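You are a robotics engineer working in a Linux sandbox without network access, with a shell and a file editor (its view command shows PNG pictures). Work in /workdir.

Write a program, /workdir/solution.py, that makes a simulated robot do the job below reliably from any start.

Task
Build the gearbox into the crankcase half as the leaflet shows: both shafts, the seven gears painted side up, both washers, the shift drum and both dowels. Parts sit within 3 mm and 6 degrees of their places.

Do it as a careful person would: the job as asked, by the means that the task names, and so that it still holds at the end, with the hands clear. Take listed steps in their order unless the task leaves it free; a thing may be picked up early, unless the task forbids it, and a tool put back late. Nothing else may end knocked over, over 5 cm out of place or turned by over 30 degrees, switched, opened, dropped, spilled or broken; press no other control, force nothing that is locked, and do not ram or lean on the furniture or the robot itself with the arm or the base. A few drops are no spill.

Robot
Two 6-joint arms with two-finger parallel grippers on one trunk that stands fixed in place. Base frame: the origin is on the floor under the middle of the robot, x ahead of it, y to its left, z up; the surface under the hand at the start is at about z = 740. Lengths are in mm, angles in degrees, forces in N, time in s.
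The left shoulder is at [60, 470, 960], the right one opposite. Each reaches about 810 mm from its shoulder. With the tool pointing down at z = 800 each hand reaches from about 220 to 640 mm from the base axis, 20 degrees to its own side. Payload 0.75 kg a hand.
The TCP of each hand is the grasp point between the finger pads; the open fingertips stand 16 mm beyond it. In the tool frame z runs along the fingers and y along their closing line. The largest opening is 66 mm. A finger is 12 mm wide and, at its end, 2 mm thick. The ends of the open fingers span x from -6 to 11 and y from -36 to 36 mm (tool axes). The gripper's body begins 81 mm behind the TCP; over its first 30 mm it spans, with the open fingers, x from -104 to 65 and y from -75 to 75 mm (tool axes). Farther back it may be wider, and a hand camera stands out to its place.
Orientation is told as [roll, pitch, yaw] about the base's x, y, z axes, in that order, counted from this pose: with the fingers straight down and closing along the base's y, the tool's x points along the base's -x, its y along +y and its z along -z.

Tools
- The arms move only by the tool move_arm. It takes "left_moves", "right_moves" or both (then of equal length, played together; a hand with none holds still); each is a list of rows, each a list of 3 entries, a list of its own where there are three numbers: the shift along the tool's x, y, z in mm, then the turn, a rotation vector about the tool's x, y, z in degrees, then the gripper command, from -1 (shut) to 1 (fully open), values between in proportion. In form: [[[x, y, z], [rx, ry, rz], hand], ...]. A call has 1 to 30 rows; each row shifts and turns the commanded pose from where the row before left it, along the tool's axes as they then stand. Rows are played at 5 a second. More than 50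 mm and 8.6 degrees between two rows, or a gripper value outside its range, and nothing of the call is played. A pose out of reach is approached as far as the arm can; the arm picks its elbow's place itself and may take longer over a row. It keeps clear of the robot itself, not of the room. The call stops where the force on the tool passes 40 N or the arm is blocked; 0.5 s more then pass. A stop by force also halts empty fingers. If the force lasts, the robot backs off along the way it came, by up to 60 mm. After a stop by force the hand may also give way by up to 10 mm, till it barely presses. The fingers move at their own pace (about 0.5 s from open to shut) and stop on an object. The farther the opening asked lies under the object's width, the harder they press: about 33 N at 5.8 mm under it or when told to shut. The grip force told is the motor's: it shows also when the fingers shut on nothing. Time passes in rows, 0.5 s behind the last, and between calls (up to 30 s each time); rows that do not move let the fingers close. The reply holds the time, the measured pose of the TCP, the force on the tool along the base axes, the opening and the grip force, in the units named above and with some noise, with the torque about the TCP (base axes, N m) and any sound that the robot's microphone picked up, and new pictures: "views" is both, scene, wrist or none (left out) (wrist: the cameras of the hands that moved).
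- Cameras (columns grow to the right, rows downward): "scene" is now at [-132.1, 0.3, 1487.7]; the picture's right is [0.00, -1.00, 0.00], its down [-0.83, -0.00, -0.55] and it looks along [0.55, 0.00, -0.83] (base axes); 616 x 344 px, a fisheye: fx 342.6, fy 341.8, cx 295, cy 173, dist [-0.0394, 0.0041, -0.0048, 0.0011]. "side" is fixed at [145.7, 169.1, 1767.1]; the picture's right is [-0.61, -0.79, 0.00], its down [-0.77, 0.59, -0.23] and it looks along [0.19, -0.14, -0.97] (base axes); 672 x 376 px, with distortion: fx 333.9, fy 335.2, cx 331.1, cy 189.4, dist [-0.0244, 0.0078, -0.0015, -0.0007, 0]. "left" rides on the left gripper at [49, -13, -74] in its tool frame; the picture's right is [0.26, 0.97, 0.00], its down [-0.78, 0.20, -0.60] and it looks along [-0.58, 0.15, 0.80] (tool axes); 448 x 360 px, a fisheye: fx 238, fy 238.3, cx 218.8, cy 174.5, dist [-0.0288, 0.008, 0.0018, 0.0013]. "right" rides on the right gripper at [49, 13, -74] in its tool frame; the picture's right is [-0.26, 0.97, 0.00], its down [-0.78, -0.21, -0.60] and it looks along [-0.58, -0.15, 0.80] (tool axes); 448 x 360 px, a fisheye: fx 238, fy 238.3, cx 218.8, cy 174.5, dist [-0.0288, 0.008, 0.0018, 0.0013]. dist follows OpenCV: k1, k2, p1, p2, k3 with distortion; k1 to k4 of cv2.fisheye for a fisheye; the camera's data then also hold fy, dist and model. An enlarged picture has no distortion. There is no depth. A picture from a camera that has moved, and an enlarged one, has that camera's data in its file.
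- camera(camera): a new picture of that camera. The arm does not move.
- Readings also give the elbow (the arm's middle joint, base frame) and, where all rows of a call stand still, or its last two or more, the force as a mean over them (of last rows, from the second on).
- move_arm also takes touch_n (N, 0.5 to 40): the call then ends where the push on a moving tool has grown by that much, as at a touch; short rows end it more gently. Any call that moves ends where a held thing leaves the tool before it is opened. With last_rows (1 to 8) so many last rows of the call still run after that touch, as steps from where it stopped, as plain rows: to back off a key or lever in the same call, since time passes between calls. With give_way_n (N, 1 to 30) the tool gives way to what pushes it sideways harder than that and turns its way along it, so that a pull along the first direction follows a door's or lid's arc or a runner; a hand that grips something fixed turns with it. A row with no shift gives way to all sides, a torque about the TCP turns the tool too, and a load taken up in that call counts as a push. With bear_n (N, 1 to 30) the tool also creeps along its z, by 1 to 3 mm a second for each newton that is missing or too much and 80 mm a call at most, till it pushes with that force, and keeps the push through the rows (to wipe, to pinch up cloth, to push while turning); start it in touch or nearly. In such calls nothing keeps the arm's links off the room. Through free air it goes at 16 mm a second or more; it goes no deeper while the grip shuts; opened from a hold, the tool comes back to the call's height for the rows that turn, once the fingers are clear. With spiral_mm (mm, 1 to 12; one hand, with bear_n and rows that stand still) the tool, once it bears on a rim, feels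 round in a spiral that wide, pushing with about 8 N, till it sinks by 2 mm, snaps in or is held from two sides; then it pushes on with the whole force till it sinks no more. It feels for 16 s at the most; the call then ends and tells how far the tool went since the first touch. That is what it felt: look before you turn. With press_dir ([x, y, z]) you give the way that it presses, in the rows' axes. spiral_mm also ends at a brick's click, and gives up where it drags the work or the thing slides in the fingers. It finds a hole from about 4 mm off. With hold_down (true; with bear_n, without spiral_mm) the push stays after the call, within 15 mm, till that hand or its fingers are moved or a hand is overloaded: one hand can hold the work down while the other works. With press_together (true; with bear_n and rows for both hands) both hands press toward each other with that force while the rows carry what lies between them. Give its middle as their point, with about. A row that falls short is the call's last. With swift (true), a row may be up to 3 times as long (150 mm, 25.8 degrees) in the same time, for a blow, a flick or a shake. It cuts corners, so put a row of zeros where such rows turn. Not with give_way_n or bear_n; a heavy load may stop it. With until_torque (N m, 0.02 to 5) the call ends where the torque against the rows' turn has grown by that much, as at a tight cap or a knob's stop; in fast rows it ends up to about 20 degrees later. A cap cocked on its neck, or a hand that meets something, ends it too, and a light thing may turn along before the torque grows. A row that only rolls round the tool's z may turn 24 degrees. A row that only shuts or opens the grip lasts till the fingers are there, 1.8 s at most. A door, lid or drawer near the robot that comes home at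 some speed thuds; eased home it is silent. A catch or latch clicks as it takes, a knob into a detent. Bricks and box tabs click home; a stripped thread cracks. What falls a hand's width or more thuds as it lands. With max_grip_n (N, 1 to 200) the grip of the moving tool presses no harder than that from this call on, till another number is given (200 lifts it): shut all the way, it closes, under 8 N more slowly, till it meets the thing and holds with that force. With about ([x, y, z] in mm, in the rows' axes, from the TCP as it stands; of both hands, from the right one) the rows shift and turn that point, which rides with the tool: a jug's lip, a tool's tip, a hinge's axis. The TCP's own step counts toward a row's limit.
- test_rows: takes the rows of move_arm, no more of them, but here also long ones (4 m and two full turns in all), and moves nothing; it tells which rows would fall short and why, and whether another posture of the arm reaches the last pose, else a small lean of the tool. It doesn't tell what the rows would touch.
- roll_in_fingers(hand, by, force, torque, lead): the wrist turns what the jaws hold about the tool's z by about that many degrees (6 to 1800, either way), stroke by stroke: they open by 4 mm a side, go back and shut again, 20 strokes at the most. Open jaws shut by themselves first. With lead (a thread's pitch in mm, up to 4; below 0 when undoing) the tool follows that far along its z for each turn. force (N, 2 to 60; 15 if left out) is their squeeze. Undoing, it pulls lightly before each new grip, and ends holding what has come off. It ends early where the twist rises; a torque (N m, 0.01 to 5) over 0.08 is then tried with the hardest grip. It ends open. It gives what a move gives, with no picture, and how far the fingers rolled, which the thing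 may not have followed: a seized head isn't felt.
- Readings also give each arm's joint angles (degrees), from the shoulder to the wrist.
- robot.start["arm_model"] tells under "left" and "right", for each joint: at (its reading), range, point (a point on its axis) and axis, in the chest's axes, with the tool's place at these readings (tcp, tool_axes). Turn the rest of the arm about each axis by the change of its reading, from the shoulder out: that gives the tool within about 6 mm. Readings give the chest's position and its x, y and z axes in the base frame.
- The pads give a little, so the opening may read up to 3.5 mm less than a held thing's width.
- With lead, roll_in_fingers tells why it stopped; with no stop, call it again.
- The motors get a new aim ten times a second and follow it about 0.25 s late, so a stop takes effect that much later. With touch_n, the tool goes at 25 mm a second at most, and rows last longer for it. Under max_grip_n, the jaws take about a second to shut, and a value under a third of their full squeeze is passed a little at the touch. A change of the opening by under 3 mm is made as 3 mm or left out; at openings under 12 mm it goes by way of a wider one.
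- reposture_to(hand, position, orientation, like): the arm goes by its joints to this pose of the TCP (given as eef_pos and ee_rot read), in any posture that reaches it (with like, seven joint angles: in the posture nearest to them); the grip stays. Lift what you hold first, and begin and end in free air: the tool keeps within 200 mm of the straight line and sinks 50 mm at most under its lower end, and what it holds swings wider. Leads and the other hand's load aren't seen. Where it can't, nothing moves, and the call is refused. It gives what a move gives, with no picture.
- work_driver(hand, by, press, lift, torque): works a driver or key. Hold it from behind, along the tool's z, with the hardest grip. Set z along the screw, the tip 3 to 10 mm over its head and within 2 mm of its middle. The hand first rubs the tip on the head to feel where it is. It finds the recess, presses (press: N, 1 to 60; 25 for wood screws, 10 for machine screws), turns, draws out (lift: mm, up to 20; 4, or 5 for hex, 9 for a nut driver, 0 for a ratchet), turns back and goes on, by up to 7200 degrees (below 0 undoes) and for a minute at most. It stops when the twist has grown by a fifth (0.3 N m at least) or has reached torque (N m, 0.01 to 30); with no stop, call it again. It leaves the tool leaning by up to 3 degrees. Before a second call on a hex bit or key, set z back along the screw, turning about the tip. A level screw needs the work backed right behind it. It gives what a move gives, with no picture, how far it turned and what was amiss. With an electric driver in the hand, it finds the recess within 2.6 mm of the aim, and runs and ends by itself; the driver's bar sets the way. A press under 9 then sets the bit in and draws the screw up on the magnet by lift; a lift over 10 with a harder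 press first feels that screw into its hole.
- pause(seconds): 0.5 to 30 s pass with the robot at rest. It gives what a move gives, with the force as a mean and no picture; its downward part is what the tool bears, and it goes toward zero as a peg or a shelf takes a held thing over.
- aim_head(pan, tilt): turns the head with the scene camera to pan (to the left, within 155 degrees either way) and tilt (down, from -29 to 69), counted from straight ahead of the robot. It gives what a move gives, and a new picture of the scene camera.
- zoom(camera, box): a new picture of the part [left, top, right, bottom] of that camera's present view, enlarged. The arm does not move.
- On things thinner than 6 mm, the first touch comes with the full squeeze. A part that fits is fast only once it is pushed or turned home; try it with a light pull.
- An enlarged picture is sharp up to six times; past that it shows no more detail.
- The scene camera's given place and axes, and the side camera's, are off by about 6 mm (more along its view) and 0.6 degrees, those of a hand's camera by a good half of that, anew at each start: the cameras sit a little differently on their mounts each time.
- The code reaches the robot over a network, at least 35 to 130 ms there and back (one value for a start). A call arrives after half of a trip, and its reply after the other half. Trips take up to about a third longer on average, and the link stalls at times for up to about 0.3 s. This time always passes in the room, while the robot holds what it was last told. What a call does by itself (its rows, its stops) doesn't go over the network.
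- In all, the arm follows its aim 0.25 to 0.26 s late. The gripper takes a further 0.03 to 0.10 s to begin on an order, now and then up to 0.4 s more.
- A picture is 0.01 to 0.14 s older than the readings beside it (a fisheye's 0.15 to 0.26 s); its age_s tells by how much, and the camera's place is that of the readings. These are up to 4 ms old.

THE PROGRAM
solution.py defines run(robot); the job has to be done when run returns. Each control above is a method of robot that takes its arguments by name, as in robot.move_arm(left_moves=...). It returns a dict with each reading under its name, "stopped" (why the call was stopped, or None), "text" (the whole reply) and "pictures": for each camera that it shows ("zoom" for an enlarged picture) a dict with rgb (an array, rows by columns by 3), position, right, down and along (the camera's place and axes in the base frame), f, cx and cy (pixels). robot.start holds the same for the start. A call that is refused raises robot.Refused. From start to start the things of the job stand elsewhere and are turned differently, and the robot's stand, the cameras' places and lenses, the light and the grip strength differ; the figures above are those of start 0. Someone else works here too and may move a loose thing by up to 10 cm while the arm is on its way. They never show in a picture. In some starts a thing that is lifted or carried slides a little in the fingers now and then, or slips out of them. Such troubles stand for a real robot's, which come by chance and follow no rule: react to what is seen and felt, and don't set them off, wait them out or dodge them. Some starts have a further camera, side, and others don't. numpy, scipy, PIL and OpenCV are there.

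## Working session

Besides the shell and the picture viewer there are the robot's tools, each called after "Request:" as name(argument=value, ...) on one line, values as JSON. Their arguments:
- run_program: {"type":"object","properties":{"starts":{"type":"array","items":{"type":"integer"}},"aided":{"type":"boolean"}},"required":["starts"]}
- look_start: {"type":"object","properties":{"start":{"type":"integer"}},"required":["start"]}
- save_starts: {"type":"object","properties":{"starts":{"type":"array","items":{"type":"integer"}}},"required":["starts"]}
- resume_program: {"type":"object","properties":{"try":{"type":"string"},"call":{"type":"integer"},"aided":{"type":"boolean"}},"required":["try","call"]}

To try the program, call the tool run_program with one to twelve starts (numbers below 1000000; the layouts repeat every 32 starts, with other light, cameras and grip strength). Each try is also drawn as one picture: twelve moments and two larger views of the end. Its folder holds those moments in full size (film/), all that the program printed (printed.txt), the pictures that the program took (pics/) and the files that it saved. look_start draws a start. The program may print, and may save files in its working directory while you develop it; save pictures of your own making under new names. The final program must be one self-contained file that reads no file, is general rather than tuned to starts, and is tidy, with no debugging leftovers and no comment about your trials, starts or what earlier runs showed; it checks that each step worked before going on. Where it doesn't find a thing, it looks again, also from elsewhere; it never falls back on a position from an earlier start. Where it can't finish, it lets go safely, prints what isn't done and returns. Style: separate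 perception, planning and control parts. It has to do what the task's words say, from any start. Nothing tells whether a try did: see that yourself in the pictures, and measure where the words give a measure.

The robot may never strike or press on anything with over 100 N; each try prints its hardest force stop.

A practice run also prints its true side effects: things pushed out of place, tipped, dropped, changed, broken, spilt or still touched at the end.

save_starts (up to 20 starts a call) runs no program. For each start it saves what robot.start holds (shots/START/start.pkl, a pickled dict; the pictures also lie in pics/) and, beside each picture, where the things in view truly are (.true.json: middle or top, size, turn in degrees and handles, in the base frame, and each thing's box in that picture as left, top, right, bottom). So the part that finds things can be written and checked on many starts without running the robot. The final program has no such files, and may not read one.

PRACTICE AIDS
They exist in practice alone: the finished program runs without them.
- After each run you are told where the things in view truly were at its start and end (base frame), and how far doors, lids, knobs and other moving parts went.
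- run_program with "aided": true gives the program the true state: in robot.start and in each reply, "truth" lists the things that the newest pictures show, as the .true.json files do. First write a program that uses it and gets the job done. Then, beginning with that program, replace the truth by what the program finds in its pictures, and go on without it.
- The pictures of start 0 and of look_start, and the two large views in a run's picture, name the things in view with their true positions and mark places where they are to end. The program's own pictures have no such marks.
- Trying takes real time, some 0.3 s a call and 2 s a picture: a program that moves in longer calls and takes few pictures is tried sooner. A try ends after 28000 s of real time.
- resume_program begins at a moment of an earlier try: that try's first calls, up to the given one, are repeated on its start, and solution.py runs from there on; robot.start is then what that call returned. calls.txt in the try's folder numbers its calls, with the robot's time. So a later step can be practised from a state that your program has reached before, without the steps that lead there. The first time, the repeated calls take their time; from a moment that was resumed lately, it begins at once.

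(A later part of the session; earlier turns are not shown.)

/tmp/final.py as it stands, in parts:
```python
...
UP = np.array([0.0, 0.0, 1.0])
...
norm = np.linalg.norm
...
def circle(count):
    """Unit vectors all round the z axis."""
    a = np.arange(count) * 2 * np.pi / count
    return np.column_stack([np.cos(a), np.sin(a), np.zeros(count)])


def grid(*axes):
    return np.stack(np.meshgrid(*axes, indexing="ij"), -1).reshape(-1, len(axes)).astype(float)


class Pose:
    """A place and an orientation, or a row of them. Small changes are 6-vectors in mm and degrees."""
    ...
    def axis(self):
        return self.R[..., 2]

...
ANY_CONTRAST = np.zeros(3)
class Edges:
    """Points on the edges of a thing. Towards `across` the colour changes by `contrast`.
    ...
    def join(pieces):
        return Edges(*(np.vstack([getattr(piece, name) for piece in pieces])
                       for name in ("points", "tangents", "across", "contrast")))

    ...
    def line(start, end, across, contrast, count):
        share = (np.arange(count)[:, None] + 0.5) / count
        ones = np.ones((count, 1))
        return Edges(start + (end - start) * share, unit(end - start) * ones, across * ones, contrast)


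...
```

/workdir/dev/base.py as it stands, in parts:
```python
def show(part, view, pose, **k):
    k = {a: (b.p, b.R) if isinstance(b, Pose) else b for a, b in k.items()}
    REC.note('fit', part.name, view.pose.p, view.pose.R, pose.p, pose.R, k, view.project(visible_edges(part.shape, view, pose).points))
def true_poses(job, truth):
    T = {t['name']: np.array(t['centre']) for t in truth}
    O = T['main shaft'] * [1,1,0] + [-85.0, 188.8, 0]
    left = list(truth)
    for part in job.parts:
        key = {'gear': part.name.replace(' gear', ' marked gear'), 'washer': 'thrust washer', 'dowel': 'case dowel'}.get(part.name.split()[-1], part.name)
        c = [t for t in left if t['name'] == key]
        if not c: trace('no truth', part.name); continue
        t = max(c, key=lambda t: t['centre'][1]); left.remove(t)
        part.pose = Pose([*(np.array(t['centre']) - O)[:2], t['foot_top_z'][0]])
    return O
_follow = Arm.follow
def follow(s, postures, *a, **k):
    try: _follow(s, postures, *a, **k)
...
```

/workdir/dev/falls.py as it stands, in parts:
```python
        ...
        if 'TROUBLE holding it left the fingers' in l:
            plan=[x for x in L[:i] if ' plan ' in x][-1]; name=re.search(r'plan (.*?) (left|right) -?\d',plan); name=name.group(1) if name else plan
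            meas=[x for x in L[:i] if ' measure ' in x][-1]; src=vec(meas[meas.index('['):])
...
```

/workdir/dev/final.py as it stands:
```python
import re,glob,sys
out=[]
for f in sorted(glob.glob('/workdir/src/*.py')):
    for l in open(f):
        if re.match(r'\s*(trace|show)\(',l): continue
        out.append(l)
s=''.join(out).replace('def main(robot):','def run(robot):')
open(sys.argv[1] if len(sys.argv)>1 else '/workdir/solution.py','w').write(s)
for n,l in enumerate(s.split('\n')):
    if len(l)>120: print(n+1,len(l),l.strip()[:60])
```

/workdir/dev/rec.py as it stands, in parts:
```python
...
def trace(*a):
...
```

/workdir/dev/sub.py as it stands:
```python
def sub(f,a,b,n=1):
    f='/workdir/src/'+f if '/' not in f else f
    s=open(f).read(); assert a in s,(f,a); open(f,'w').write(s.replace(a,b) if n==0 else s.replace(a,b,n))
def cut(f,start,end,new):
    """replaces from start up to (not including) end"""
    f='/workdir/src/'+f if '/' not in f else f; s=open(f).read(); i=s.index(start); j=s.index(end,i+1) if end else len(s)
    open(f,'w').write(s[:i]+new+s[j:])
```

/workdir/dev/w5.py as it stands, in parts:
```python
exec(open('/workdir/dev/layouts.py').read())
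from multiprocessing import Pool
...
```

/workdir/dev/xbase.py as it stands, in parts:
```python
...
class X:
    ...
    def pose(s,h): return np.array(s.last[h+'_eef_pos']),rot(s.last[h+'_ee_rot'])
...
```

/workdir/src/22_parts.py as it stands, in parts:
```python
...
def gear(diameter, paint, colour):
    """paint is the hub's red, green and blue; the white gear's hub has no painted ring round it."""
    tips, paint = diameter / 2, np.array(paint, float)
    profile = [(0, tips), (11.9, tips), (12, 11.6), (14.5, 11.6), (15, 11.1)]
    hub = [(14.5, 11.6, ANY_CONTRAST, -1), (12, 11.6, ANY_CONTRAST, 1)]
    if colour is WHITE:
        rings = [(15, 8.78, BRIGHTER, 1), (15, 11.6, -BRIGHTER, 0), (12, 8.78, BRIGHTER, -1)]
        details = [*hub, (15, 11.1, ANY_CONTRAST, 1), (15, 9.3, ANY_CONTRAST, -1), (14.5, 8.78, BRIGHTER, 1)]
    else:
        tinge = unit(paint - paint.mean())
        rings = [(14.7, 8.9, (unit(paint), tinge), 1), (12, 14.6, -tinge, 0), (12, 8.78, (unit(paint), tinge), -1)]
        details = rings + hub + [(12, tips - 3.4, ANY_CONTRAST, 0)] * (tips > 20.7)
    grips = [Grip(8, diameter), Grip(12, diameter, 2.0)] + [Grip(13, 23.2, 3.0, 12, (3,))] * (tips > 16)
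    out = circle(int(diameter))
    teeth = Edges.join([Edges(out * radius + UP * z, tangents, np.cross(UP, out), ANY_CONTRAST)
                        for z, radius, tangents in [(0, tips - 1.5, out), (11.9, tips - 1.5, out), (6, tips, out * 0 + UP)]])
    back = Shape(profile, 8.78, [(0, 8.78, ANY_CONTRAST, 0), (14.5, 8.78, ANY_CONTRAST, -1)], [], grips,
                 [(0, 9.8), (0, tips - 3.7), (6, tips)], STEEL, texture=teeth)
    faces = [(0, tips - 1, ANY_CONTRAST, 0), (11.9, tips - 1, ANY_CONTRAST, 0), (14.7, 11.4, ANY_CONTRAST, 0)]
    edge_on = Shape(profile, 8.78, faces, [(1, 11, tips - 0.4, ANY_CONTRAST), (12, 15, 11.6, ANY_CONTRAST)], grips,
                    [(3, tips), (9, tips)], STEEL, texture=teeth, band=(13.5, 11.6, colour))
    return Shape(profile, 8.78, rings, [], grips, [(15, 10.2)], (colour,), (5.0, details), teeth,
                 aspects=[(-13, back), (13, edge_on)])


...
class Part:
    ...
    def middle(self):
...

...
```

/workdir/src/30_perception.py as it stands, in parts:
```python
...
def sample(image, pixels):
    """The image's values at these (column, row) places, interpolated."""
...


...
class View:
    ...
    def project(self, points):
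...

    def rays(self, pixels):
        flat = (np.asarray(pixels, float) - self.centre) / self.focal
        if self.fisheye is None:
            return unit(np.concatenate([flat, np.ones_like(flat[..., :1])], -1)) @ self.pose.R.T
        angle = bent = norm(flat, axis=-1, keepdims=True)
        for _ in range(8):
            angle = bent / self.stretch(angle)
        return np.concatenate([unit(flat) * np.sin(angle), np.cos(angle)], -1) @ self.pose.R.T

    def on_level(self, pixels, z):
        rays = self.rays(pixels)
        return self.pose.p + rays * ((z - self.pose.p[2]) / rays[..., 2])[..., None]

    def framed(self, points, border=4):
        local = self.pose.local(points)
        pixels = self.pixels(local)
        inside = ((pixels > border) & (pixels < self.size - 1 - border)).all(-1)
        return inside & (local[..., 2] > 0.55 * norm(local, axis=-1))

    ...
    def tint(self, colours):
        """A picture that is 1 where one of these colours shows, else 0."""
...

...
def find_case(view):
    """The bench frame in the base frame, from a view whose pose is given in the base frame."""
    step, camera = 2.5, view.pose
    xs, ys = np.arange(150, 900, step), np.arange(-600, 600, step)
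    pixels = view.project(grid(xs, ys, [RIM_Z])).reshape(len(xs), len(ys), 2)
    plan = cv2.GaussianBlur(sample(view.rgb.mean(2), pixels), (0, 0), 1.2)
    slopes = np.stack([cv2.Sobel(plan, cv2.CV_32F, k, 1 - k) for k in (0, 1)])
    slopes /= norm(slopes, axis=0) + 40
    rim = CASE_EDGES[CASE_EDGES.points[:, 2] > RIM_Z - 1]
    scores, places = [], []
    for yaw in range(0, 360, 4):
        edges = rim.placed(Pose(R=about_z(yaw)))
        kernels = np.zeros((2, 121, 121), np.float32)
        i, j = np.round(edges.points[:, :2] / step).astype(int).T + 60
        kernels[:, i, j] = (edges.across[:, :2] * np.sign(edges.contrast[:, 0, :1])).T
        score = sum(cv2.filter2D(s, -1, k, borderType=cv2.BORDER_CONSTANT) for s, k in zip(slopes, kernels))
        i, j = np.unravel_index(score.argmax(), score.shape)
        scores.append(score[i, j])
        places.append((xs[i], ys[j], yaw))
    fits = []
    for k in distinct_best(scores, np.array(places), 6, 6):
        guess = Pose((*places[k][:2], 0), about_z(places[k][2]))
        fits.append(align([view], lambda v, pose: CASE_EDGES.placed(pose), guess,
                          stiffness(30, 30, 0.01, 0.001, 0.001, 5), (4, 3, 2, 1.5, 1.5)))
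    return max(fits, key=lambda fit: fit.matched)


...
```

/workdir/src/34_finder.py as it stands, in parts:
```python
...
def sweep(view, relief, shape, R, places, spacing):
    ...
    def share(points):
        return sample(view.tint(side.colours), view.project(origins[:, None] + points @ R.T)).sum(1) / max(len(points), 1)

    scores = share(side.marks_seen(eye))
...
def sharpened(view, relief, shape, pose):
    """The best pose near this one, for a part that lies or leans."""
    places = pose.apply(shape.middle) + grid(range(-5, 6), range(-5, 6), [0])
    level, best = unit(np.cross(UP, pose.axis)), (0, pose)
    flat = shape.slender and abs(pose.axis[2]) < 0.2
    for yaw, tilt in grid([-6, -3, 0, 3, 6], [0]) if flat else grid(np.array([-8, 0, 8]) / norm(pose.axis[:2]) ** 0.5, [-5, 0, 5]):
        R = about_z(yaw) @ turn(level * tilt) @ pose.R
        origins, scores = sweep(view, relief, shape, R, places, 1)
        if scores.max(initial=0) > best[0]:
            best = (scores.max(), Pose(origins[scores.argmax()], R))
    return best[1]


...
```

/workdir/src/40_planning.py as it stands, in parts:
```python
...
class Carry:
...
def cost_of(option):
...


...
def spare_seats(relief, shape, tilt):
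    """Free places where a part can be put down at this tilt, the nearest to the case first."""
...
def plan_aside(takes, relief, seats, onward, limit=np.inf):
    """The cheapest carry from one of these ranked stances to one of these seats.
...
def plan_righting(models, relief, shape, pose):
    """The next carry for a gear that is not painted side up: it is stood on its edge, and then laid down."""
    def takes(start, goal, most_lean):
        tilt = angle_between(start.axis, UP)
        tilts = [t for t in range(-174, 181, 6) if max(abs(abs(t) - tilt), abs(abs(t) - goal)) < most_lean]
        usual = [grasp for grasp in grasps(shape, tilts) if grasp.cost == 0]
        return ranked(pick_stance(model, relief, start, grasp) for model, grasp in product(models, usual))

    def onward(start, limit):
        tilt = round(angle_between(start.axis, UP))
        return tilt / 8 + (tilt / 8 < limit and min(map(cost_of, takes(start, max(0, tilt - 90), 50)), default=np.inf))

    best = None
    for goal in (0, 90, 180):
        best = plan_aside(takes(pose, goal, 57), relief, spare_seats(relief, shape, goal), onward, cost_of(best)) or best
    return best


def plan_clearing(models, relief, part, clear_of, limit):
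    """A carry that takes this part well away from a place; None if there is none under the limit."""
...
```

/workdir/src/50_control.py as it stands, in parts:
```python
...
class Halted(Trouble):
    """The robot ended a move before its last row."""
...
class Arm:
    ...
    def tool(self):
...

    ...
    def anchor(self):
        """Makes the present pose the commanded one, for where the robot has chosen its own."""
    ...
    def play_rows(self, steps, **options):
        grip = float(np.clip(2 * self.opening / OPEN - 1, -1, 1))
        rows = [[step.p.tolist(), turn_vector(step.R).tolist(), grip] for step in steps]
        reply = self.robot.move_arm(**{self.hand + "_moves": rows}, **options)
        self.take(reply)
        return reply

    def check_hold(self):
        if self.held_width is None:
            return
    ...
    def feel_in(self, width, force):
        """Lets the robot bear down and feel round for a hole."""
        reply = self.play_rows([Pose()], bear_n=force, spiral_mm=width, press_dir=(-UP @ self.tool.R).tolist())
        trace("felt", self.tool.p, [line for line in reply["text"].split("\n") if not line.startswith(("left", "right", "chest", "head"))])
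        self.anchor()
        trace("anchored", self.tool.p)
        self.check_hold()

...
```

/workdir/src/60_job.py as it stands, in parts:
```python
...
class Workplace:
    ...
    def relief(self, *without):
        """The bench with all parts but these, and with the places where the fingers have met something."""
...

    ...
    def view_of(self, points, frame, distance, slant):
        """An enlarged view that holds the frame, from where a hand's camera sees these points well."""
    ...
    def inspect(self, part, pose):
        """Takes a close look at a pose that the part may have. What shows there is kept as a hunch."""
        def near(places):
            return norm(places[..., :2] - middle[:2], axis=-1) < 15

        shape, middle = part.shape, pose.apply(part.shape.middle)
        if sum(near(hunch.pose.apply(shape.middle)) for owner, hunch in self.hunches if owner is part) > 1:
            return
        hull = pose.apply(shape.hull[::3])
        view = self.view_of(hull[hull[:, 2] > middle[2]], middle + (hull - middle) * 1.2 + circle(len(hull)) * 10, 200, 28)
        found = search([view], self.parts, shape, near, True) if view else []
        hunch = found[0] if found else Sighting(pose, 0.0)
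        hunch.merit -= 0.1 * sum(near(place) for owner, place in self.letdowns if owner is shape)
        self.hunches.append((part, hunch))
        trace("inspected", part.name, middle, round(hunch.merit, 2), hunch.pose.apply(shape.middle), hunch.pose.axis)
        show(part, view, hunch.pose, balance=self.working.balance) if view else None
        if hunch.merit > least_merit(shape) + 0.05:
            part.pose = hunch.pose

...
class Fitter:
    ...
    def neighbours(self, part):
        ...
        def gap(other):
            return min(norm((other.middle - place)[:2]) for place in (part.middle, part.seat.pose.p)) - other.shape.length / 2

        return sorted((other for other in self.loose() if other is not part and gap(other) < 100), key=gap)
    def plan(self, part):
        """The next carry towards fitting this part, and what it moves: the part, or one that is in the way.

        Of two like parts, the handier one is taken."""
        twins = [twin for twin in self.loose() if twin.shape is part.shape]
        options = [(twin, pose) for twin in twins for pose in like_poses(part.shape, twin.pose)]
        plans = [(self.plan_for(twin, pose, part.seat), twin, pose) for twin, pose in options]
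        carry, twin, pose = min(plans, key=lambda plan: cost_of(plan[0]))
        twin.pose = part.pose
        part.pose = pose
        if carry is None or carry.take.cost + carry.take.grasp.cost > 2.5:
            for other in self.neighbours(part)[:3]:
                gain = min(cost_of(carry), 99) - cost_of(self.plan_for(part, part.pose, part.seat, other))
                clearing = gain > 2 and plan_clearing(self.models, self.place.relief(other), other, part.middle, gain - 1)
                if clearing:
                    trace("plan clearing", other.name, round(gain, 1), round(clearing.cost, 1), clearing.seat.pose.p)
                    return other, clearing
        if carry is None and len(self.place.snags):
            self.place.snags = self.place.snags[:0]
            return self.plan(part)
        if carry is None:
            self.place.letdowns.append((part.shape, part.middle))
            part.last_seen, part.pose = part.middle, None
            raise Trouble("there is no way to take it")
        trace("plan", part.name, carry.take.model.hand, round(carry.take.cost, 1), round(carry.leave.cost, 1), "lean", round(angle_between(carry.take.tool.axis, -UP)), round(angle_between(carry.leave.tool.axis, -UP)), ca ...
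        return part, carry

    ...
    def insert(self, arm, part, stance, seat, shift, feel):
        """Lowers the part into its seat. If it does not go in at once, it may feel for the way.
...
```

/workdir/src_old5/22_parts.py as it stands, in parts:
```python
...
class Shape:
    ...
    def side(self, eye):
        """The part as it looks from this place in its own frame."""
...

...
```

```bash
cd /workdir; grep -h "REFUSED" runs/0[12]*/trace.txt | cut -c6-120 | sort | uniq -c | sort -rn | head -5; grep -h "STOPPED" runs/02[3-6]*/trace.txt | cut -c6-150 | sed 's/row [0-9]*/row N/' | sort | uniq -c | sort -rn | head; grep -h "TROUBLE" runs/02[456]*/trace.txt | sed -E 's/^ *[0-9]+ TROUBLE //; s/^(red|yellow|green|blue|white|orange|purple) //; s/^(left|right) //; s/^(main shaft|countershaft).s //' | sort | uniq -c | sort -rn; grep -n "on_level" -r src dev/base.py dev/rec.py
python3 - <<'EOF'
import sys; sys.path.insert(0,'/workdir/dev')
from sub import *
sub('22_parts.py','''    teeth = Edges.join([Edges(out * radius + UP * z, tangents, np.cross(UP, out), ANY_CONTRAST)
                        for z, radius, tangents in [(0, tips - 1.5, out), (11.9, tips - 1.5, out), (6, tips, out * 0 + UP)]])
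''','''    rows = [(0, tips - 1.5, out), (11.9, tips - 1.5, out), (6, tips, np.tile(UP, (len(out), 1)))]
    teeth = Edges.join([Edges(out * radius + UP * z, tangents, np.cross(UP, out), ANY_CONTRAST)
                        for z, radius, tangents in rows])
''')
sub('34_finder.py','''        return sample(view.tint(side.colours), view.project(origins[:, None] + points @ R.T)).sum(1) / max(len(points), 1)
''','''        pixels = view.project(origins[:, None] + points @ R.T)
        return sample(view.tint(side.colours), pixels).sum(1) / max(len(points), 1)
''')
sub('34_finder.py','''    flat = shape.slender and abs(pose.axis[2]) < 0.2
    for yaw, tilt in grid([-6, -3, 0, 3, 6], [0]) if flat else grid(np.array([-8, 0, 8]) / norm(pose.axis[:2]) ** 0.5, [-5, 0, 5]):
''','''    if shape.slender and abs(pose.axis[2]) < 0.2:
        changes = grid([-6, -3, 0, 3, 6], [0])
    else:
        changes = grid(np.array([-8, 0, 8]) / norm(pose.axis[:2]) ** 0.5, [-5, 0, 5])
    for yaw, tilt in changes:
''')
sub('40_planning.py','''        best = plan_aside(takes(pose, goal, 57), relief, spare_seats(relief, shape, goal), onward, cost_of(best)) or best
''','''        seats = spare_seats(relief, shape, goal)
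        best = plan_aside(takes(pose, goal, 57), relief, seats, onward, cost_of(best)) or best
''')
sub('60_job.py','''        view = self.view_of(hull[hull[:, 2] > middle[2]], middle + (hull - middle) * 1.2 + circle(len(hull)) * 10, 200, 28)
''','''        frame = middle + (hull - middle) * 1.2 + circle(len(hull)) * 10
        view = self.view_of(hull[hull[:, 2] > middle[2]], frame, 200, 28)
''')
sub('60_job.py','''            return min(norm((other.middle - place)[:2]) for place in (part.middle, part.seat.pose.p)) - other.shape.length / 2
''','''            apart = min(norm((other.middle - place)[:2]) for place in (part.middle, part.seat.pose.p))
            return apart - other.shape.length / 2
''')
sub('60_job.py','''                clearing = gain > 2 and plan_clearing(self.models, self.place.relief(other), other, part.middle, gain - 1)
''','''                relief = self.place.relief(other)
                clearing = gain > 2 and plan_clearing(self.models, relief, other, part.middle, gain - 1)
''')
sub('30_perception.py','    step, camera = 2.5, view.pose\n','    step = 2.5\n')
cut('30_perception.py','    def on_level(','    def framed(','')
sub('50_control.py','''        reply = self.play_rows([Pose()], bear_n=force, spiral_mm=width, press_dir=(-UP @ self.tool.R).tolist())
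        trace("felt", self.tool.p, [line for line in reply["text"].split("\\n") if not line.startswith(("left", "right", "chest", "head"))])
''','''        self.play_rows([Pose()], bear_n=force, spiral_mm=width, press_dir=(-UP @ self.tool.R).tolist())
        trace("felt", self.tool.p)
''')
sub('50_control.py','''        reply = self.robot.move_arm(**{self.hand + "_moves": rows}, **options)
''','''        try:
            reply = self.robot.move_arm(**{self.hand + "_moves": rows}, **options)
        except self.robot.Refused as refusal:
            self.anchor()
            raise Halted(f"a move was refused ({refusal})") from refusal
''')
EOF
python3 dev/final.py; python3 dev/unused.py; grep -n "\.rays(" src/*.py
```

```text
      7 STOPPED stopped in row N (right hand): the held thing left the tool; the commanded pose is now the measured one
      5 STOPPED stopped in row N (left hand): the held thing left the tool; the commanded pose is now the measured one
      4 STOPPED stopped in row N (right hand): it sank and bears again, or is held from two sides; the commanded pose is now the measured one
      2 STOPPED stopped in row N (left hand): it sank and bears again, or is held from two sides; the commanded pose is now the measured one
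     44 holding it does not find its way in
     11 holding it left the fingers
      7 gear it left the fingers
      4 washer there is no way to take it
      4 washer it left the fingers
      4 washer it is nowhere to be seen
      4 gear it is not where it was seen
      3 washer it cannot be taken as planned
      3 gear it cannot be taken as planned
      2 washer it cannot be made out in the fingers
      2 holding it cannot be made out in the fingers
      2 gear it is nowhere to be seen
      1 washer the fingers did not close on it
      1 washer it is not in its seat
      1 main shaft it does not find its way in
      1 holding it sits badly in the fingers
      1 holding it does not go in
      1 dowel the fingers did not close on it
      1 dowel it sits badly in the fingers
      1 dowel it is not in its seat
src/30_perception.py:75:    def on_level(self, pixels, z):
unused def run
```

```bash
cd /workdir; python3 - <<'EOF'
import sys; sys.path.insert(0,'/workdir/dev')
from sub import *
cut('30_perception.py','    def rays(','    def framed(','')
EOF
python3 dev/final.py; python3 dev/unused.py; dev/mk.sh dev/base.py
```

```text
unused def run
```

Request:
run_program(starts=[212,214,219,223,224,225,226,227,228,229,230,231])

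```text
start 212: the program ran to its end; ended at 837 s after 601 calls; force stops 0; side effects: none; picture: runs/029_start212/film.png
truly, at the start (base frame, mm): main shaft middle [550.0, -155.0, 803.0], turned 90.0 degrees; countershaft middle [500.0, -205.0, 795.0], turned 90.0 degrees; red marked gear middle [553.0, 275.0, 748.0], turned 87.0 degrees; yellow marked gear middle [477.0, 257.0, 748.0], turned 88.0 degrees; green marked gear middle [370.0, 243.0, 748.0], turned 87.0 degrees; blue marked gear middle [273.0, 169.0, 748.0], turned 32.0 degrees; white marked gear middle [333.0, 158.0, 748.0], turned -130.0 degrees; orange marked gear middle [338.0, -33.0, 748.0], turned 18.0 degrees; purple marked gear middle [268.0, 51.0, 748.0], turned -38.0 degrees; thrust washer middle [291.0, -115.0, 741.0], turned 67.0 degrees; case dowel middle [374.0, -284.0, 750.0], turned -9.0 degrees; thrust washer middle [325.0, -241.0, 741.0], turned 83.0 degrees; case dowel middle [282.0, -225.0, 750.0], turned -168.0 degrees; shift drum middle [579.0, -258.0, 785.0], turned -41.0 degrees; red bullet plug middle [302.0, -336.0, 746.0], turned 0.0 degrees; yellow bullet plug middle [374.0, -336.0, 746.0], turned 0.0 degrees
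truly, at the end (base frame, mm): main shaft middle [465.0, 34.0, 825.0], turned 167.0 degrees; countershaft middle [465.0, -5.0, 817.0], turned 129.0 degrees; red marked gear middle [465.0, -5.0, 792.0], turned 47.0 degrees; yellow marked gear middle [465.0, -5.0, 808.0], turned 39.0 degrees; green marked gear middle [465.0, -5.0, 823.0], turned -175.0 degrees; blue marked gear middle [465.0, -5.0, 838.0], turned 121.0 degrees; white marked gear middle [465.0, 34.0, 807.0], turned -154.0 degrees; orange marked gear middle [465.0, 34.0, 823.0], turned -38.0 degrees; purple marked gear middle [465.0, 34.0, 838.0], turned 21.0 degrees; thrust washer middle [465.0, 34.0, 846.0], turned -106.0 degrees; case dowel middle [404.0, 138.0, 804.0], turned 95.0 degrees; thrust washer middle [465.0, -4.0, 846.0], turned 102.0 degrees; case dowel middle [397.0, -77.0, 804.0], turned -158.0 degrees; shift drum middle [503.0, -44.0, 813.0], turned 29.0 degrees; white bullet plug middle [338.0, -366.0, 746.0], turned 0.0 degrees; red bullet plug middle [302.0, -336.0, 746.0], turned 0.0 degrees
The gearbox is built.
calls 602 real 1093 cpu 137 MB 279

start 214: the program ran to its end; ended at 1122 s after 783 calls; force stops 0; side effects: none; picture: runs/029_start214/film.png
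truly, at the start (base frame, mm): main shaft middle [600.0, -255.0, 803.0], turned 90.0 degrees; countershaft middle [550.0, -305.0, 795.0], turned 90.0 degrees; red marked gear middle [621.0, 157.0, 748.0], turned 107.0 degrees; yellow marked gear middle [527.0, 161.0, 748.0], turned 118.0 degrees; green marked gear middle [434.0, 192.0, 748.0], turned 130.0 degrees; blue marked gear middle [358.0, 159.0, 748.0], turned -115.0 degrees; white marked gear middle [320.0, -127.0, 748.0], turned -49.0 degrees; orange marked gear middle [379.0, -9.0, 748.0], turned 58.0 degrees; purple marked gear middle [398.0, -111.0, 748.0], turned -179.0 degrees; thrust washer middle [364.0, -209.0, 741.0], turned 120.0 degrees; case dowel middle [439.0, 139.0, 750.0], turned 65.0 degrees; thrust washer middle [363.0, -295.0, 746.0], turned 73.0 degrees; case dowel middle [441.0, -353.0, 750.0], turned 12.0 degrees; shift drum middle [371.0, -376.0, 785.0], turned 118.0 degrees; yellow bullet plug middle [424.0, -436.0, 746.0], turned 0.0 degrees; red bullet plug middle [352.0, -436.0, 746.0], turned 0.0 degrees
truly, at the end (base frame, mm): main shaft middle [515.0, -66.0, 825.0], turned 107.0 degrees; countershaft middle [515.0, -105.0, 817.0], turned 148.0 degrees; red marked gear middle [515.0, -105.0, 792.0], turned 92.0 degrees; yellow marked gear middle [515.0, -105.0, 808.0], turned 117.0 degrees; green marked gear middle [515.0, -105.0, 823.0], turned 151.0 degrees; blue marked gear middle [515.0, -105.0, 838.0], turned 159.0 degrees; white marked gear middle [515.0, -66.0, 807.0], turned -56.0 degrees; orange marked gear middle [516.0, -66.0, 823.0], turned 98.0 degrees; purple marked gear middle [515.0, -66.0, 838.0], turned -118.0 degrees; thrust washer middle [515.0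, -66.0, 846.0], turned 125.0 degrees; case dowel middle [454.0, 38.0, 804.0], turned 50.0 degrees; thrust washer middle [515.0, -105.0, 846.0], turned -137.0 degrees; case dowel middle [447.0, -177.0, 804.0], turned -1.0 degrees; shift drum middle [553.0, -144.0, 813.0], turned 107.0 degrees; red bullet plug middle [352.0, -436.0, 746.0], turned 0.0 degrees; white bullet plug middle [388.0, -466.0, 746.0], turned 0.0 degrees
main shaft's washer: it left the fingers
right dowel: it is not where it was seen
The gearbox is built.
calls 784 real 1379 cpu 207 MB 280

start 219: the program ran to its end; ended at 1296 s after 734 calls; force stops 0; side effects: none; picture: runs/029_start219/film.png
truly, at the start (base frame, mm): main shaft middle [500.0, -105.0, 803.0], turned 90.0 degrees; countershaft middle [450.0, -155.0, 795.0], turned 90.0 degrees; red marked gear middle [451.0, 357.0, 748.0], turned -155.0 degrees; yellow marked gear middle [529.0, 265.0, 748.0], turned 12.0 degrees; green marked gear middle [255.0, 54.0, 748.0], turned 121.0 degrees; blue marked gear middle [363.0, 330.0, 748.0], turned 67.0 degrees; white marked gear middle [280.0, 290.0, 748.0], turned -135.0 degrees; orange marked gear middle [282.0, 222.0, 748.0], turned -123.0 degrees; purple marked gear middle [355.0, 263.0, 748.0], turned -51.0 degrees; thrust washer middle [256.0, -50.0, 741.0], turned 105.0 degrees; case dowel middle [274.0, 134.0, 750.0], turned -50.0 degrees; thrust washer middle [266.0, -143.0, 746.0], turned 85.0 degrees; case dowel middle [371.0, -205.0, 750.0], turned -159.0 degrees; shift drum middle [297.0, -225.0, 785.0], turned 118.0 degrees; red bullet plug middle [252.0, -286.0, 746.0], turned 0.0 degrees; yellow bullet plug middle [324.0, -286.0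, 746.0], turned 0.0 degrees
truly, at the end (base frame, mm): main shaft middle [415.0, 84.0, 825.0], turned 32.0 degrees; countershaft middle [415.0, 45.0, 817.0], turned 120.0 degrees; red marked gear middle [415.0, 45.0, 792.0], turned -59.0 degrees; yellow marked gear middle [415.0, 45.0, 808.0], turned -67.0 degrees; green marked gear middle [415.0, 45.0, 823.0], turned 8.0 degrees; blue marked gear middle [415.0, 45.0, 838.0], turned 52.0 degrees; white marked gear middle [415.0, 84.0, 807.0], turned 177.0 degrees; orange marked gear middle [415.0, 84.0, 823.0], turned -158.0 degrees; purple marked gear middle [415.0, 84.0, 838.0], turned -51.0 degrees; thrust washer middle [415.0, 84.0, 846.0], turned 56.0 degrees; case dowel middle [274.0, 134.0, 750.0], turned -50.0 degrees; thrust washer middle [269.0, -138.0, 754.0], turned 147.0 degrees; case dowel middle [371.0, -205.0, 750.0], turned -159.0 degrees; shift drum middle [297.0, -225.0, 785.0], turned 118.0 degrees; white bullet plug middle [288.0, -316.0, 746.0], turned 0.0 degrees; green bullet plug middle [360.0, -336.0, 746.0], turned 0.0 degrees
main shaft's washer: a pose was out of reach
countershaft's washer: a pose was out of reach
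countershaft's washer: it cannot be taken as planned
countershaft's washer: the fingers did not close on it
countershaft's washer: there is no way to take it
countershaft's washer: it is not where it was seen
countershaft's washer: there is no way to take it
countershaft's washer: it is nowhere to be seen
Not fitted: countershaft's washer, shift drum, left dowel, right dowel
calls 735 real 1644 cpu 374 MB 519

start 223: the program ran to its end; ended at 927 s after 610 calls; force stops 0; side effects: none; picture: runs/029_start223/film.png
truly, at the start (base frame, mm): main shaft middle [550.0, -155.0, 803.0], turned 90.0 degrees; countershaft middle [500.0, -205.0, 795.0], turned 90.0 degrees; red marked gear middle [522.0, 312.0, 748.0], turned -152.0 degrees; yellow marked gear middle [430.0, 299.0, 748.0], turned 175.0 degrees; green marked gear middle [314.0, 83.0, 748.0], turned 76.0 degrees; blue marked gear middle [319.0, 277.0, 748.0], turned -166.0 degrees; white marked gear middle [363.0, -20.0, 748.0], turned 44.0 degrees; orange marked gear middle [298.0, -65.0, 748.0], turned -16.0 degrees; purple marked gear middle [586.0, 183.0, 748.0], turned 90.0 degrees; thrust washer middle [326.0, -128.0, 741.0], turned 92.0 degrees; case dowel middle [456.0, -120.0, 750.0], turned 75.0 degrees; thrust washer middle [308.0, -201.0, 745.0], turned 86.0 degrees; case dowel middle [300.0, -258.0, 750.0], turned 8.0 degrees; shift drum middle [368.0, -269.0, 785.0], turned 23.0 degrees; red bullet plug middle [302.0, -336.0, 746.0], turned 0.0 degrees; yellow bullet plug middle [374.0, -336.0, 746.0], turned 0.0 degrees
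truly, at the end (base frame, mm): main shaft middle [465.0, 34.0, 825.0], turned 177.0 degrees; countershaft middle [465.0, -4.0, 817.0], turned 125.0 degrees; red marked gear middle [465.0, -4.0, 792.0], turned 159.0 degrees; yellow marked gear middle [465.0, -5.0, 807.0], turned -60.0 degrees; green marked gear middle [465.0, -4.0, 823.0], turned 87.0 degrees; blue marked gear middle [465.0, -5.0, 838.0], turned -32.0 degrees; white marked gear middle [465.0, 34.0, 807.0], turned -26.0 degrees; orange marked gear middle [465.0, 35.0, 822.0], turned -21.0 degrees; purple marked gear middle [465.0, 35.0, 837.0], turned 16.0 degrees; thrust washer middle [465.0, -4.0, 846.0], turned 52.0 degrees; case dowel middle [397.0, -77.0, 804.0], turned 40.0 degrees; thrust washer middle [465.0, 34.0, 846.0], turned -42.0 degrees; case dowel middle [404.0, 138.0, 804.0], turned 33.0 degrees; shift drum middle [503.0, -44.0, 813.0], turned -64.0 degrees; white bullet plug middle [338.0, -366.0, 746.0], turned 0.0 degrees; red bullet plug middle [302.0, -336.0, 746.0], turned 0.0 degrees
The gearbox is built.
calls 611 real 1181 cpu 163 MB 275

start 224: the program ran to its end; ended at 771 s after 542 calls; force stops 0; side effects: none; picture: runs/029_start224/film.png
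truly, at the start (base frame, mm): main shaft middle [500.0, -205.0, 803.0], turned 90.0 degrees; countershaft middle [450.0, -255.0, 795.0], turned 90.0 degrees; red marked gear middle [456.0, 224.0, 748.0], turned 156.0 degrees; yellow marked gear middle [637.0, 203.0, 748.0], turned -73.0 degrees; green marked gear middle [419.0, 149.0, 748.0], turned -180.0 degrees; blue marked gear middle [269.0, -80.0, 748.0], turned -63.0 degrees; white marked gear middle [239.0, 162.0, 748.0], turned 0.0 degrees; orange marked gear middle [247.0, 27.0, 748.0], turned -61.0 degrees; purple marked gear middle [302.0, 195.0, 748.0], turned 158.0 degrees; thrust washer middle [282.0, -200.0, 748.0], turned 90.0 degrees; case dowel middle [282.0, -336.0, 750.0], turned 117.0 degrees; thrust washer middle [264.0, -293.0, 741.0], turned 56.0 degrees; case dowel middle [366.0, -306.0, 750.0], turned 103.0 degrees; shift drum middle [232.0, -195.0, 785.0], turned 158.0 degrees; yellow bullet plug middle [324.0, -386.0, 746.0], turned 0.0 degrees; red bullet plug middle [252.0, -386.0, 746.0], turned 0.0 degrees
truly, at the end (base frame, mm): main shaft middle [415.0, -16.0, 825.0], turned 109.0 degrees; countershaft middle [415.0, -55.0, 817.0], turned 149.0 degrees; red marked gear middle [415.0, -55.0, 792.0], turned 145.0 degrees; yellow marked gear middle [415.0, -55.0, 807.0], turned -118.0 degrees; green marked gear middle [415.0, -55.0, 823.0], turned -176.0 degrees; blue marked gear middle [415.0, -55.0, 838.0], turned 5.0 degrees; white marked gear middle [415.0, -16.0, 807.0], turned 85.0 degrees; orange marked gear middle [415.0, -16.0, 822.0], turned -146.0 degrees; purple marked gear middle [415.0, -16.0, 837.0], turned 93.0 degrees; thrust washer middle [415.0, -16.0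, 846.0], turned -24.0 degrees; case dowel middle [347.0, -127.0, 804.0], turned 70.0 degrees; thrust washer middle [415.0, -54.0, 846.0], turned 73.0 degrees; case dowel middle [354.0, 88.0, 804.0], turned -179.0 degrees; shift drum middle [453.0, -94.0, 813.0], turned 129.0 degrees; white bullet plug middle [288.0, -416.0, 746.0], turned 0.0 degrees; green bullet plug middle [360.0, -436.0, 746.0], turned 0.0 degrees
The gearbox is built.
calls 543 real 979 cpu 124 MB 275

start 225: the program ran to its end; ended at 881 s after 615 calls; force stops 0; side effects: none; picture: runs/029_start225/film.png
truly, at the start (base frame, mm): main shaft middle [550.0, -255.0, 803.0], turned 90.0 degrees; countershaft middle [500.0, -305.0, 795.0], turned 90.0 degrees; red marked gear middle [462.0, 121.0, 748.0], turned -79.0 degrees; yellow marked gear middle [328.0, 109.0, 748.0], turned -32.0 degrees; green marked gear middle [370.0, 182.0, 748.0], turned 90.0 degrees; blue marked gear middle [309.0, 191.0, 748.0], turned -179.0 degrees; white marked gear middle [289.0, -84.0, 748.0], turned -163.0 degrees; orange marked gear middle [323.0, -148.0, 748.0], turned -132.0 degrees; purple marked gear middle [354.0, -46.0, 748.0], turned 154.0 degrees; thrust washer middle [330.0, -205.0, 741.0], turned 86.0 degrees; case dowel middle [400.0, -379.0, 750.0], turned -113.0 degrees; thrust washer middle [294.0, -334.0, 741.0], turned 77.0 degrees; case dowel middle [283.0, 27.0, 750.0], turned 176.0 degrees; shift drum middle [605.0, -339.0, 785.0], turned -180.0 degrees; yellow bullet plug middle [374.0, -436.0, 746.0], turned 0.0 degrees; red bullet plug middle [302.0, -436.0, 746.0], turned 0.0 degrees
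truly, at the end (base frame, mm): main shaft middle [465.0, -66.0, 825.0], turned 109.0 degrees; countershaft middle [465.0, -105.0, 817.0], turned 144.0 degrees; red marked gear middle [465.0, -104.0, 792.0], turned -24.0 degrees; yellow marked gear middle [465.0, -105.0, 808.0], turned -46.0 degrees; green marked gear middle [465.0, -105.0, 823.0], turned -123.0 degrees; blue marked gear middle [465.0, -105.0, 838.0], turned -79.0 degrees; white marked gear middle [465.0, -67.0, 807.0], turned -149.0 degrees; orange marked gear middle [465.0, -66.0, 823.0], turned -82.0 degrees; purple marked gear middle [465.0, -67.0, 838.0], turned -131.0 degrees; thrust washer middle [464.0, -66.0, 846.0], turned 95.0 degrees; case dowel middle [397.0, -177.0, 804.0], turned -92.0 degrees; thrust washer middle [464.0, -105.0, 846.0], turned 102.0 degrees; case dowel middle [404.0, 38.0, 804.0], turned 176.0 degrees; shift drum middle [503.0, -144.0, 813.0], turned 175.0 degrees; white bullet plug middle [338.0, -466.0, 746.0], turned 0.0 degrees; red bullet plug middle [302.0, -436.0, 746.0], turned 0.0 degrees
yellow gear: it left the fingers
green gear: it is not where it was seen
The gearbox is built.
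calls 616 real 1128 cpu 162 MB 277

start 226: the program ran to its end; ended at 916 s after 645 calls; force stops 0; side effects: none; picture: runs/029_start226/film.png
truly, at the start (base frame, mm): main shaft middle [550.0, -155.0, 803.0], turned 90.0 degrees; countershaft middle [500.0, -205.0, 795.0], turned 90.0 degrees; red marked gear middle [567.0, 216.0, 748.0], turned 86.0 degrees; yellow marked gear middle [578.0, 309.0, 748.0], turned 65.0 degrees; green marked gear middle [357.0, 263.0, 748.0], turned 44.0 degrees; blue marked gear middle [431.0, 237.0, 748.0], turned 56.0 degrees; white marked gear middle [286.0, -42.0, 748.0], turned 120.0 degrees; orange marked gear middle [327.0, 113.0, 748.0], turned 90.0 degrees; purple marked gear middle [350.0, 48.0, 748.0], turned 14.0 degrees; thrust washer middle [310.0, -124.0, 741.0], turned 84.0 degrees; case dowel middle [293.0, -86.0, 750.0], turned -128.0 degrees; thrust washer middle [337.0, -196.0, 748.0], turned 87.0 degrees; case dowel middle [329.0, -254.0, 750.0], turned 175.0 degrees; shift drum middle [271.0, -283.0, 785.0], turned -89.0 degrees; red bullet plug middle [302.0, -336.0, 746.0], turned 0.0 degrees; yellow bullet plug middle [374.0, -336.0, 746.0], turned 0.0 degrees
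truly, at the end (base frame, mm): main shaft middle [465.0, 34.0, 825.0], turned 171.0 degrees; countershaft middle [465.0, -5.0, 817.0], turned 130.0 degrees; red marked gear middle [465.0, -5.0, 792.0], turned 86.0 degrees; yellow marked gear middle [465.0, -5.0, 808.0], turned 13.0 degrees; green marked gear middle [465.0, -5.0, 823.0], turned 163.0 degrees; blue marked gear middle [465.0, -5.0, 838.0], turned 96.0 degrees; white marked gear middle [465.0, 34.0, 807.0], turned 112.0 degrees; orange marked gear middle [465.0, 34.0, 822.0], turned 61.0 degrees; purple marked gear middle [465.0, 34.0, 837.0], turned -42.0 degrees; thrust washer middle [465.0, -5.0, 846.0], turned 56.0 degrees; case dowel middle [404.0, 138.0, 804.0], turned -109.0 degrees; thrust washer middle [466.0, 34.0, 846.0], turned 51.0 degrees; case dowel middle [397.0, -77.0, 804.0], turned -160.0 degrees; shift drum middle [503.0, -44.0, 813.0], turned 162.0 degrees; white bullet plug middle [338.0, -366.0, 746.0], turned 0.0 degrees; red bullet plug middle [302.0, -336.0, 746.0], turned 0.0 degrees
blue gear: it left the fingers
The gearbox is built.
calls 646 real 1213 cpu 179 MB 279

start 227: the program ran to its end; ended at 811 s after 549 calls; force stops 0; side effects: none; picture: runs/029_start227/film.png
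truly, at the start (base frame, mm): main shaft middle [550.0, -55.0, 803.0], turned 90.0 degrees; countershaft middle [500.0, -105.0, 795.0], turned 90.0 degrees; red marked gear middle [502.0, 333.0, 748.0], turned 24.0 degrees; yellow marked gear middle [357.0, 316.0, 748.0], turned -147.0 degrees; green marked gear middle [297.0, 399.0, 748.0], turned -131.0 degrees; blue marked gear middle [428.0, 352.0, 748.0], turned 105.0 degrees; white marked gear middle [344.0, 15.0, 748.0], turned 175.0 degrees; orange marked gear middle [273.0, 303.0, 748.0], turned -88.0 degrees; purple marked gear middle [308.0, 241.0, 748.0], turned 16.0 degrees; thrust washer middle [335.0, -53.0, 748.0], turned 100.0 degrees; case dowel middle [271.0, -20.0, 750.0], turned 27.0 degrees; thrust washer middle [283.0, -99.0, 741.0], turned 96.0 degrees; case dowel middle [585.0, 165.0, 750.0], turned 73.0 degrees; shift drum middle [302.0, 113.0, 785.0], turned -6.0 degrees; yellow bullet plug middle [374.0, -236.0, 746.0], turned 0.0 degrees; red bullet plug middle [302.0, -236.0, 746.0], turned 0.0 degrees
truly, at the end (base frame, mm): main shaft middle [465.0, 134.0, 825.0], turned -163.0 degrees; countershaft middle [465.0, 95.0, 817.0], turned 87.0 degrees; red marked gear middle [465.0, 95.0, 792.0], turned 164.0 degrees; yellow marked gear middle [465.0, 95.0, 807.0], turned -57.0 degrees; green marked gear middle [465.0, 95.0, 823.0], turned 164.0 degrees; blue marked gear middle [465.0, 95.0, 838.0], turned 55.0 degrees; white marked gear middle [465.0, 134.0, 807.0], turned 79.0 degrees; orange marked gear middle [465.0, 134.0, 823.0], turned -129.0 degrees; purple marked gear middle [465.0, 134.0, 838.0], turned -28.0 degrees; thrust washer middle [465.0, 134.0, 846.0], turned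 94.0 degrees; thrust washer middle [465.0, 95.0, 846.0], turned 66.0 degrees; case dowel middle [397.0, 23.0, 804.0], turned 18.0 degrees; shift drum middle [503.0, 56.0, 813.0], turned -7.0 degrees; white bullet plug middle [338.0, -266.0, 746.0], turned 0.0 degrees; green bullet plug middle [410.0, -286.0, 746.0], turned 0.0 degrees; red bullet plug middle [302.0, -236.0, 746.0], turned 0.0 degrees
The gearbox is built.
calls 550 real 1037 cpu 129 MB 279

start 228: the program ran to its end; ended at 1535 s after 824 calls; force stops 0; side effects: none; picture: runs/029_start228/film.png
truly, at the start (base frame, mm): main shaft middle [550.0, -255.0, 803.0], turned 90.0 degrees; countershaft middle [500.0, -305.0, 795.0], turned 90.0 degrees; red marked gear middle [540.0, 184.0, 748.0], turned 92.0 degrees; yellow marked gear middle [443.0, 181.0, 748.0], turned -5.0 degrees; green marked gear middle [453.0, 110.0, 748.0], turned -7.0 degrees; blue marked gear middle [372.0, 179.0, 748.0], turned 22.0 degrees; white marked gear middle [342.0, -27.0, 748.0], turned 21.0 degrees; orange marked gear middle [285.0, 190.0, 748.0], turned 95.0 degrees; purple marked gear middle [278.0, -4.0, 748.0], turned 115.0 degrees; thrust washer middle [321.0, -142.0, 741.0], turned 110.0 degrees; case dowel middle [398.0, 114.0, 750.0], turned 20.0 degrees; thrust washer middle [308.0, -342.0, 741.0], turned 100.0 degrees; shift drum middle [396.0, -245.0, 767.0], turned 0.0 degrees; yellow bullet plug middle [374.0, -436.0, 746.0], turned 0.0 degrees; red bullet plug middle [302.0, -436.0, 746.0], turned 0.0 degrees; white bullet plug middle [338.0, -466.0, 746.0], turned 0.0 degrees
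truly, at the end (base frame, mm): main shaft middle [465.0, -66.0, 825.0], turned 110.0 degrees; countershaft middle [465.0, -105.0, 817.0], turned 157.0 degrees; red marked gear middle [465.0, -105.0, 792.0], turned 123.0 degrees; yellow marked gear middle [465.0, -105.0, 808.0], turned 9.0 degrees; green marked gear middle [465.0, -105.0, 823.0], turned -28.0 degrees; blue marked gear middle [465.0, -105.0, 838.0], turned 82.0 degrees; white marked gear middle [465.0, -66.0, 807.0], turned 99.0 degrees; orange marked gear middle [465.0, -66.0, 822.0], turned -90.0 degrees; purple marked gear middle [465.0, -66.0, 837.0], turned 51.0 degrees; thrust washer middle [465.0, -66.0, 848.0], turned 135.0 degrees; case dowel middle [398.0, 114.0, 750.0], turned 20.0 degrees; thrust washer middle [465.0, -66.0, 846.0], turned 133.0 degrees; shift drum middle [396.0, -245.0, 767.0], turned 0.0 degrees; white bullet plug middle [338.0, -466.0, 746.0], turned 0.0 degrees; red bullet plug middle [302.0, -436.0, 746.0], turned 0.0 degrees; yellow bullet plug middle [374.0, -436.0, 746.0], turned 0.0 degrees
main shaft's washer: it left the fingers
main shaft's washer: it is nowhere to be seen
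countershaft's washer: there is no way to take it
countershaft's washer: it is nowhere to be seen
countershaft's washer: it is nowhere to be seen
Not fitted: countershaft's washer, shift drum, left dowel, right dowel
calls 825 real 1820 cpu 466 MB 568

start 229: the program ran to its end; ended at 816 s after 589 calls; force stops 0; side effects: none; picture: runs/029_start229/film.png
truly, at the start (base frame, mm): main shaft middle [550.0, -155.0, 803.0], turned 90.0 degrees; countershaft middle [500.0, -205.0, 795.0], turned 90.0 degrees; red marked gear middle [583.0, 231.0, 748.0], turned 89.0 degrees; yellow marked gear middle [395.0, 246.0, 748.0], turned 119.0 degrees; green marked gear middle [495.0, 239.0, 748.0], turned 138.0 degrees; blue marked gear middle [593.0, 98.0, 748.0], turned 97.0 degrees; white marked gear middle [318.0, -89.0, 748.0], turned -100.0 degrees; orange marked gear middle [310.0, 160.0, 748.0], turned -169.0 degrees; purple marked gear middle [307.0, -22.0, 748.0], turned -67.0 degrees; thrust washer middle [336.0, -149.0, 748.0], turned 88.0 degrees; case dowel middle [291.0, 46.0, 750.0], turned -68.0 degrees; thrust washer middle [314.0, -219.0, 741.0], turned 82.0 degrees; case dowel middle [295.0, 117.0, 750.0], turned -101.0 degrees; shift drum middle [367.0, -274.0, 785.0], turned 7.0 degrees; red bullet plug middle [302.0, -336.0, 746.0], turned 0.0 degrees; yellow bullet plug middle [374.0, -336.0, 746.0], turned 0.0 degrees
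truly, at the end (base frame, mm): main shaft middle [465.0, 34.0, 825.0], turned 170.0 degrees; countershaft middle [465.0, -5.0, 817.0], turned 131.0 degrees; red marked gear middle [465.0, -5.0, 792.0], turned 59.0 degrees; yellow marked gear middle [465.0, -5.0, 807.0], turned -127.0 degrees; green marked gear middle [465.0, -5.0, 823.0], turned 98.0 degrees; blue marked gear middle [465.0, -5.0, 838.0], turned 21.0 degrees; white marked gear middle [465.0, 34.0, 807.0], turned -95.0 degrees; orange marked gear middle [465.0, 34.0, 823.0], turned -169.0 degrees; purple marked gear middle [465.0, 34.0, 838.0], turned -82.0 degrees; thrust washer middle [465.0, 34.0, 846.0], turned 143.0 degrees; case dowel middle [397.0, -77.0, 804.0], turned -53.0 degrees; thrust washer middle [466.0, -4.0, 846.0], turned 42.0 degrees; case dowel middle [404.0, 138.0, 804.0], turned -90.0 degrees; shift drum middle [503.0, -44.0, 813.0], turned -92.0 degrees; white bullet plug middle [338.0, -366.0, 746.0], turned 0.0 degrees; red bullet plug middle [302.0, -336.0, 746.0], turned 0.0 degrees
The gearbox is built.
calls 590 real 1098 cpu 151 MB 280

start 230: the program ran to its end; ended at 997 s after 659 calls; force stops 0; side effects: none; picture: runs/029_start230/film.png
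truly, at the start (base frame, mm): main shaft middle [550.0, -155.0, 803.0], turned 90.0 degrees; countershaft middle [500.0, -205.0, 795.0], turned 90.0 degrees; red marked gear middle [557.0, 301.0, 748.0], turned -3.0 degrees; yellow marked gear middle [460.0, 244.0, 748.0], turned 98.0 degrees; green marked gear middle [307.0, 59.0, 748.0], turned 114.0 degrees; blue marked gear middle [367.0, 266.0, 748.0], turned -88.0 degrees; white marked gear middle [525.0, 211.0, 748.0], turned 82.0 degrees; orange marked gear middle [314.0, 203.0, 748.0], turned 174.0 degrees; purple marked gear middle [335.0, -61.0, 748.0], turned 73.0 degrees; thrust washer middle [335.0, -133.0, 741.0], turned 82.0 degrees; case dowel middle [358.0, -263.0, 750.0], turned 154.0 degrees; thrust washer middle [288.0, -215.0, 741.0], turned 77.0 degrees; case dowel middle [288.0, 1.0, 750.0], turned -40.0 degrees; shift drum middle [285.0, -137.0, 785.0], turned 135.0 degrees; red bullet plug middle [302.0, -336.0, 746.0], turned 0.0 degrees; yellow bullet plug middle [374.0, -336.0, 746.0], turned 0.0 degrees
truly, at the end (base frame, mm): main shaft middle [465.0, 34.0, 825.0], turned 169.0 degrees; countershaft middle [465.0, -5.0, 817.0], turned 125.0 degrees; red marked gear middle [465.0, -5.0, 792.0], turned -48.0 degrees; yellow marked gear middle [465.0, -5.0, 807.0], turned 83.0 degrees; green marked gear middle [465.0, -5.0, 823.0], turned 119.0 degrees; blue marked gear middle [465.0, -5.0, 838.0], turned 32.0 degrees; white marked gear middle [465.0, 34.0, 807.0], turned 100.0 degrees; orange marked gear middle [465.0, 34.0, 822.0], turned 103.0 degrees; purple marked gear middle [465.0, 34.0, 837.0], turned 43.0 degrees; thrust washer middle [465.0, 34.0, 846.0], turned -71.0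 degrees; case dowel middle [397.0, -77.0, 804.0], turned 168.0 degrees; thrust washer middle [464.0, -5.0, 846.0], turned 11.0 degrees; case dowel middle [404.0, 138.0, 804.0], turned -64.0 degrees; shift drum middle [503.0, -44.0, 813.0], turned -1.0 degrees; white bullet plug middle [338.0, -366.0, 746.0], turned 0.0 degrees; red bullet plug middle [302.0, -336.0, 746.0], turned 0.0 degrees
main shaft's washer: it left the fingers
The gearbox is built.
calls 660 real 1302 cpu 226 MB 278

start 231: the program ran to its end; ended at 805 s after 570 calls; force stops 0; side effects: none; picture: runs/029_start231/film.png
truly, at the start (base frame, mm): main shaft middle [550.0, -155.0, 803.0], turned 90.0 degrees; countershaft middle [500.0, -205.0, 795.0], turned 90.0 degrees; red marked gear middle [574.0, 218.0, 748.0], turned 78.0 degrees; yellow marked gear middle [417.0, 268.0, 748.0], turned -125.0 degrees; green marked gear middle [299.0, 194.0, 748.0], turned 47.0 degrees; blue marked gear middle [332.0, 276.0, 748.0], turned 49.0 degrees; white marked gear middle [304.0, 129.0, 748.0], turned 94.0 degrees; orange marked gear middle [537.0, 314.0, 748.0], turned -60.0 degrees; purple marked gear middle [309.0, 67.0, 748.0], turned -23.0 degrees; thrust washer middle [305.0, -151.0, 745.0], turned 98.0 degrees; case dowel middle [291.0, -46.0, 750.0], turned -55.0 degrees; thrust washer middle [334.0, -219.0, 741.0], turned 66.0 degrees; case dowel middle [350.0, -51.0, 750.0], turned -86.0 degrees; shift drum middle [294.0, -91.0, 785.0], turned -78.0 degrees; red bullet plug middle [302.0, -336.0, 746.0], turned 0.0 degrees; yellow bullet plug middle [374.0, -336.0, 746.0], turned 0.0 degrees
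truly, at the end (base frame, mm): main shaft middle [465.0, 34.0, 825.0], turned 165.0 degrees; countershaft middle [465.0, -5.0, 817.0], turned 124.0 degrees; red marked gear middle [465.0, -5.0, 792.0], turned 89.0 degrees; yellow marked gear middle [465.0, -5.0, 808.0], turned 160.0 degrees; green marked gear middle [465.0, -5.0, 823.0], turned -144.0 degrees; blue marked gear middle [465.0, -5.0, 838.0], turned -176.0 degrees; white marked gear middle [465.0, 34.0, 807.0], turned 109.0 degrees; orange marked gear middle [465.0, 35.0, 822.0], turned -111.0 degrees; purple marked gear middle [465.0, 34.0, 837.0], turned -37.0 degrees; thrust washer middle [465.0, -5.0, 846.0], turned -16.0 degrees; case dowel middle [404.0, 138.0, 804.0], turned -60.0 degrees; thrust washer middle [465.0, 35.0, 846.0], turned -92.0 degrees; case dowel middle [397.0, -77.0, 804.0], turned 160.0 degrees; shift drum middle [503.0, -44.0, 813.0], turned 150.0 degrees; white bullet plug middle [338.0, -366.0, 746.0], turned 0.0 degrees; red bullet plug middle [302.0, -336.0, 746.0], turned 0.0 degrees
The gearbox is built.
calls 571 real 986 cpu 117 MB 279
```

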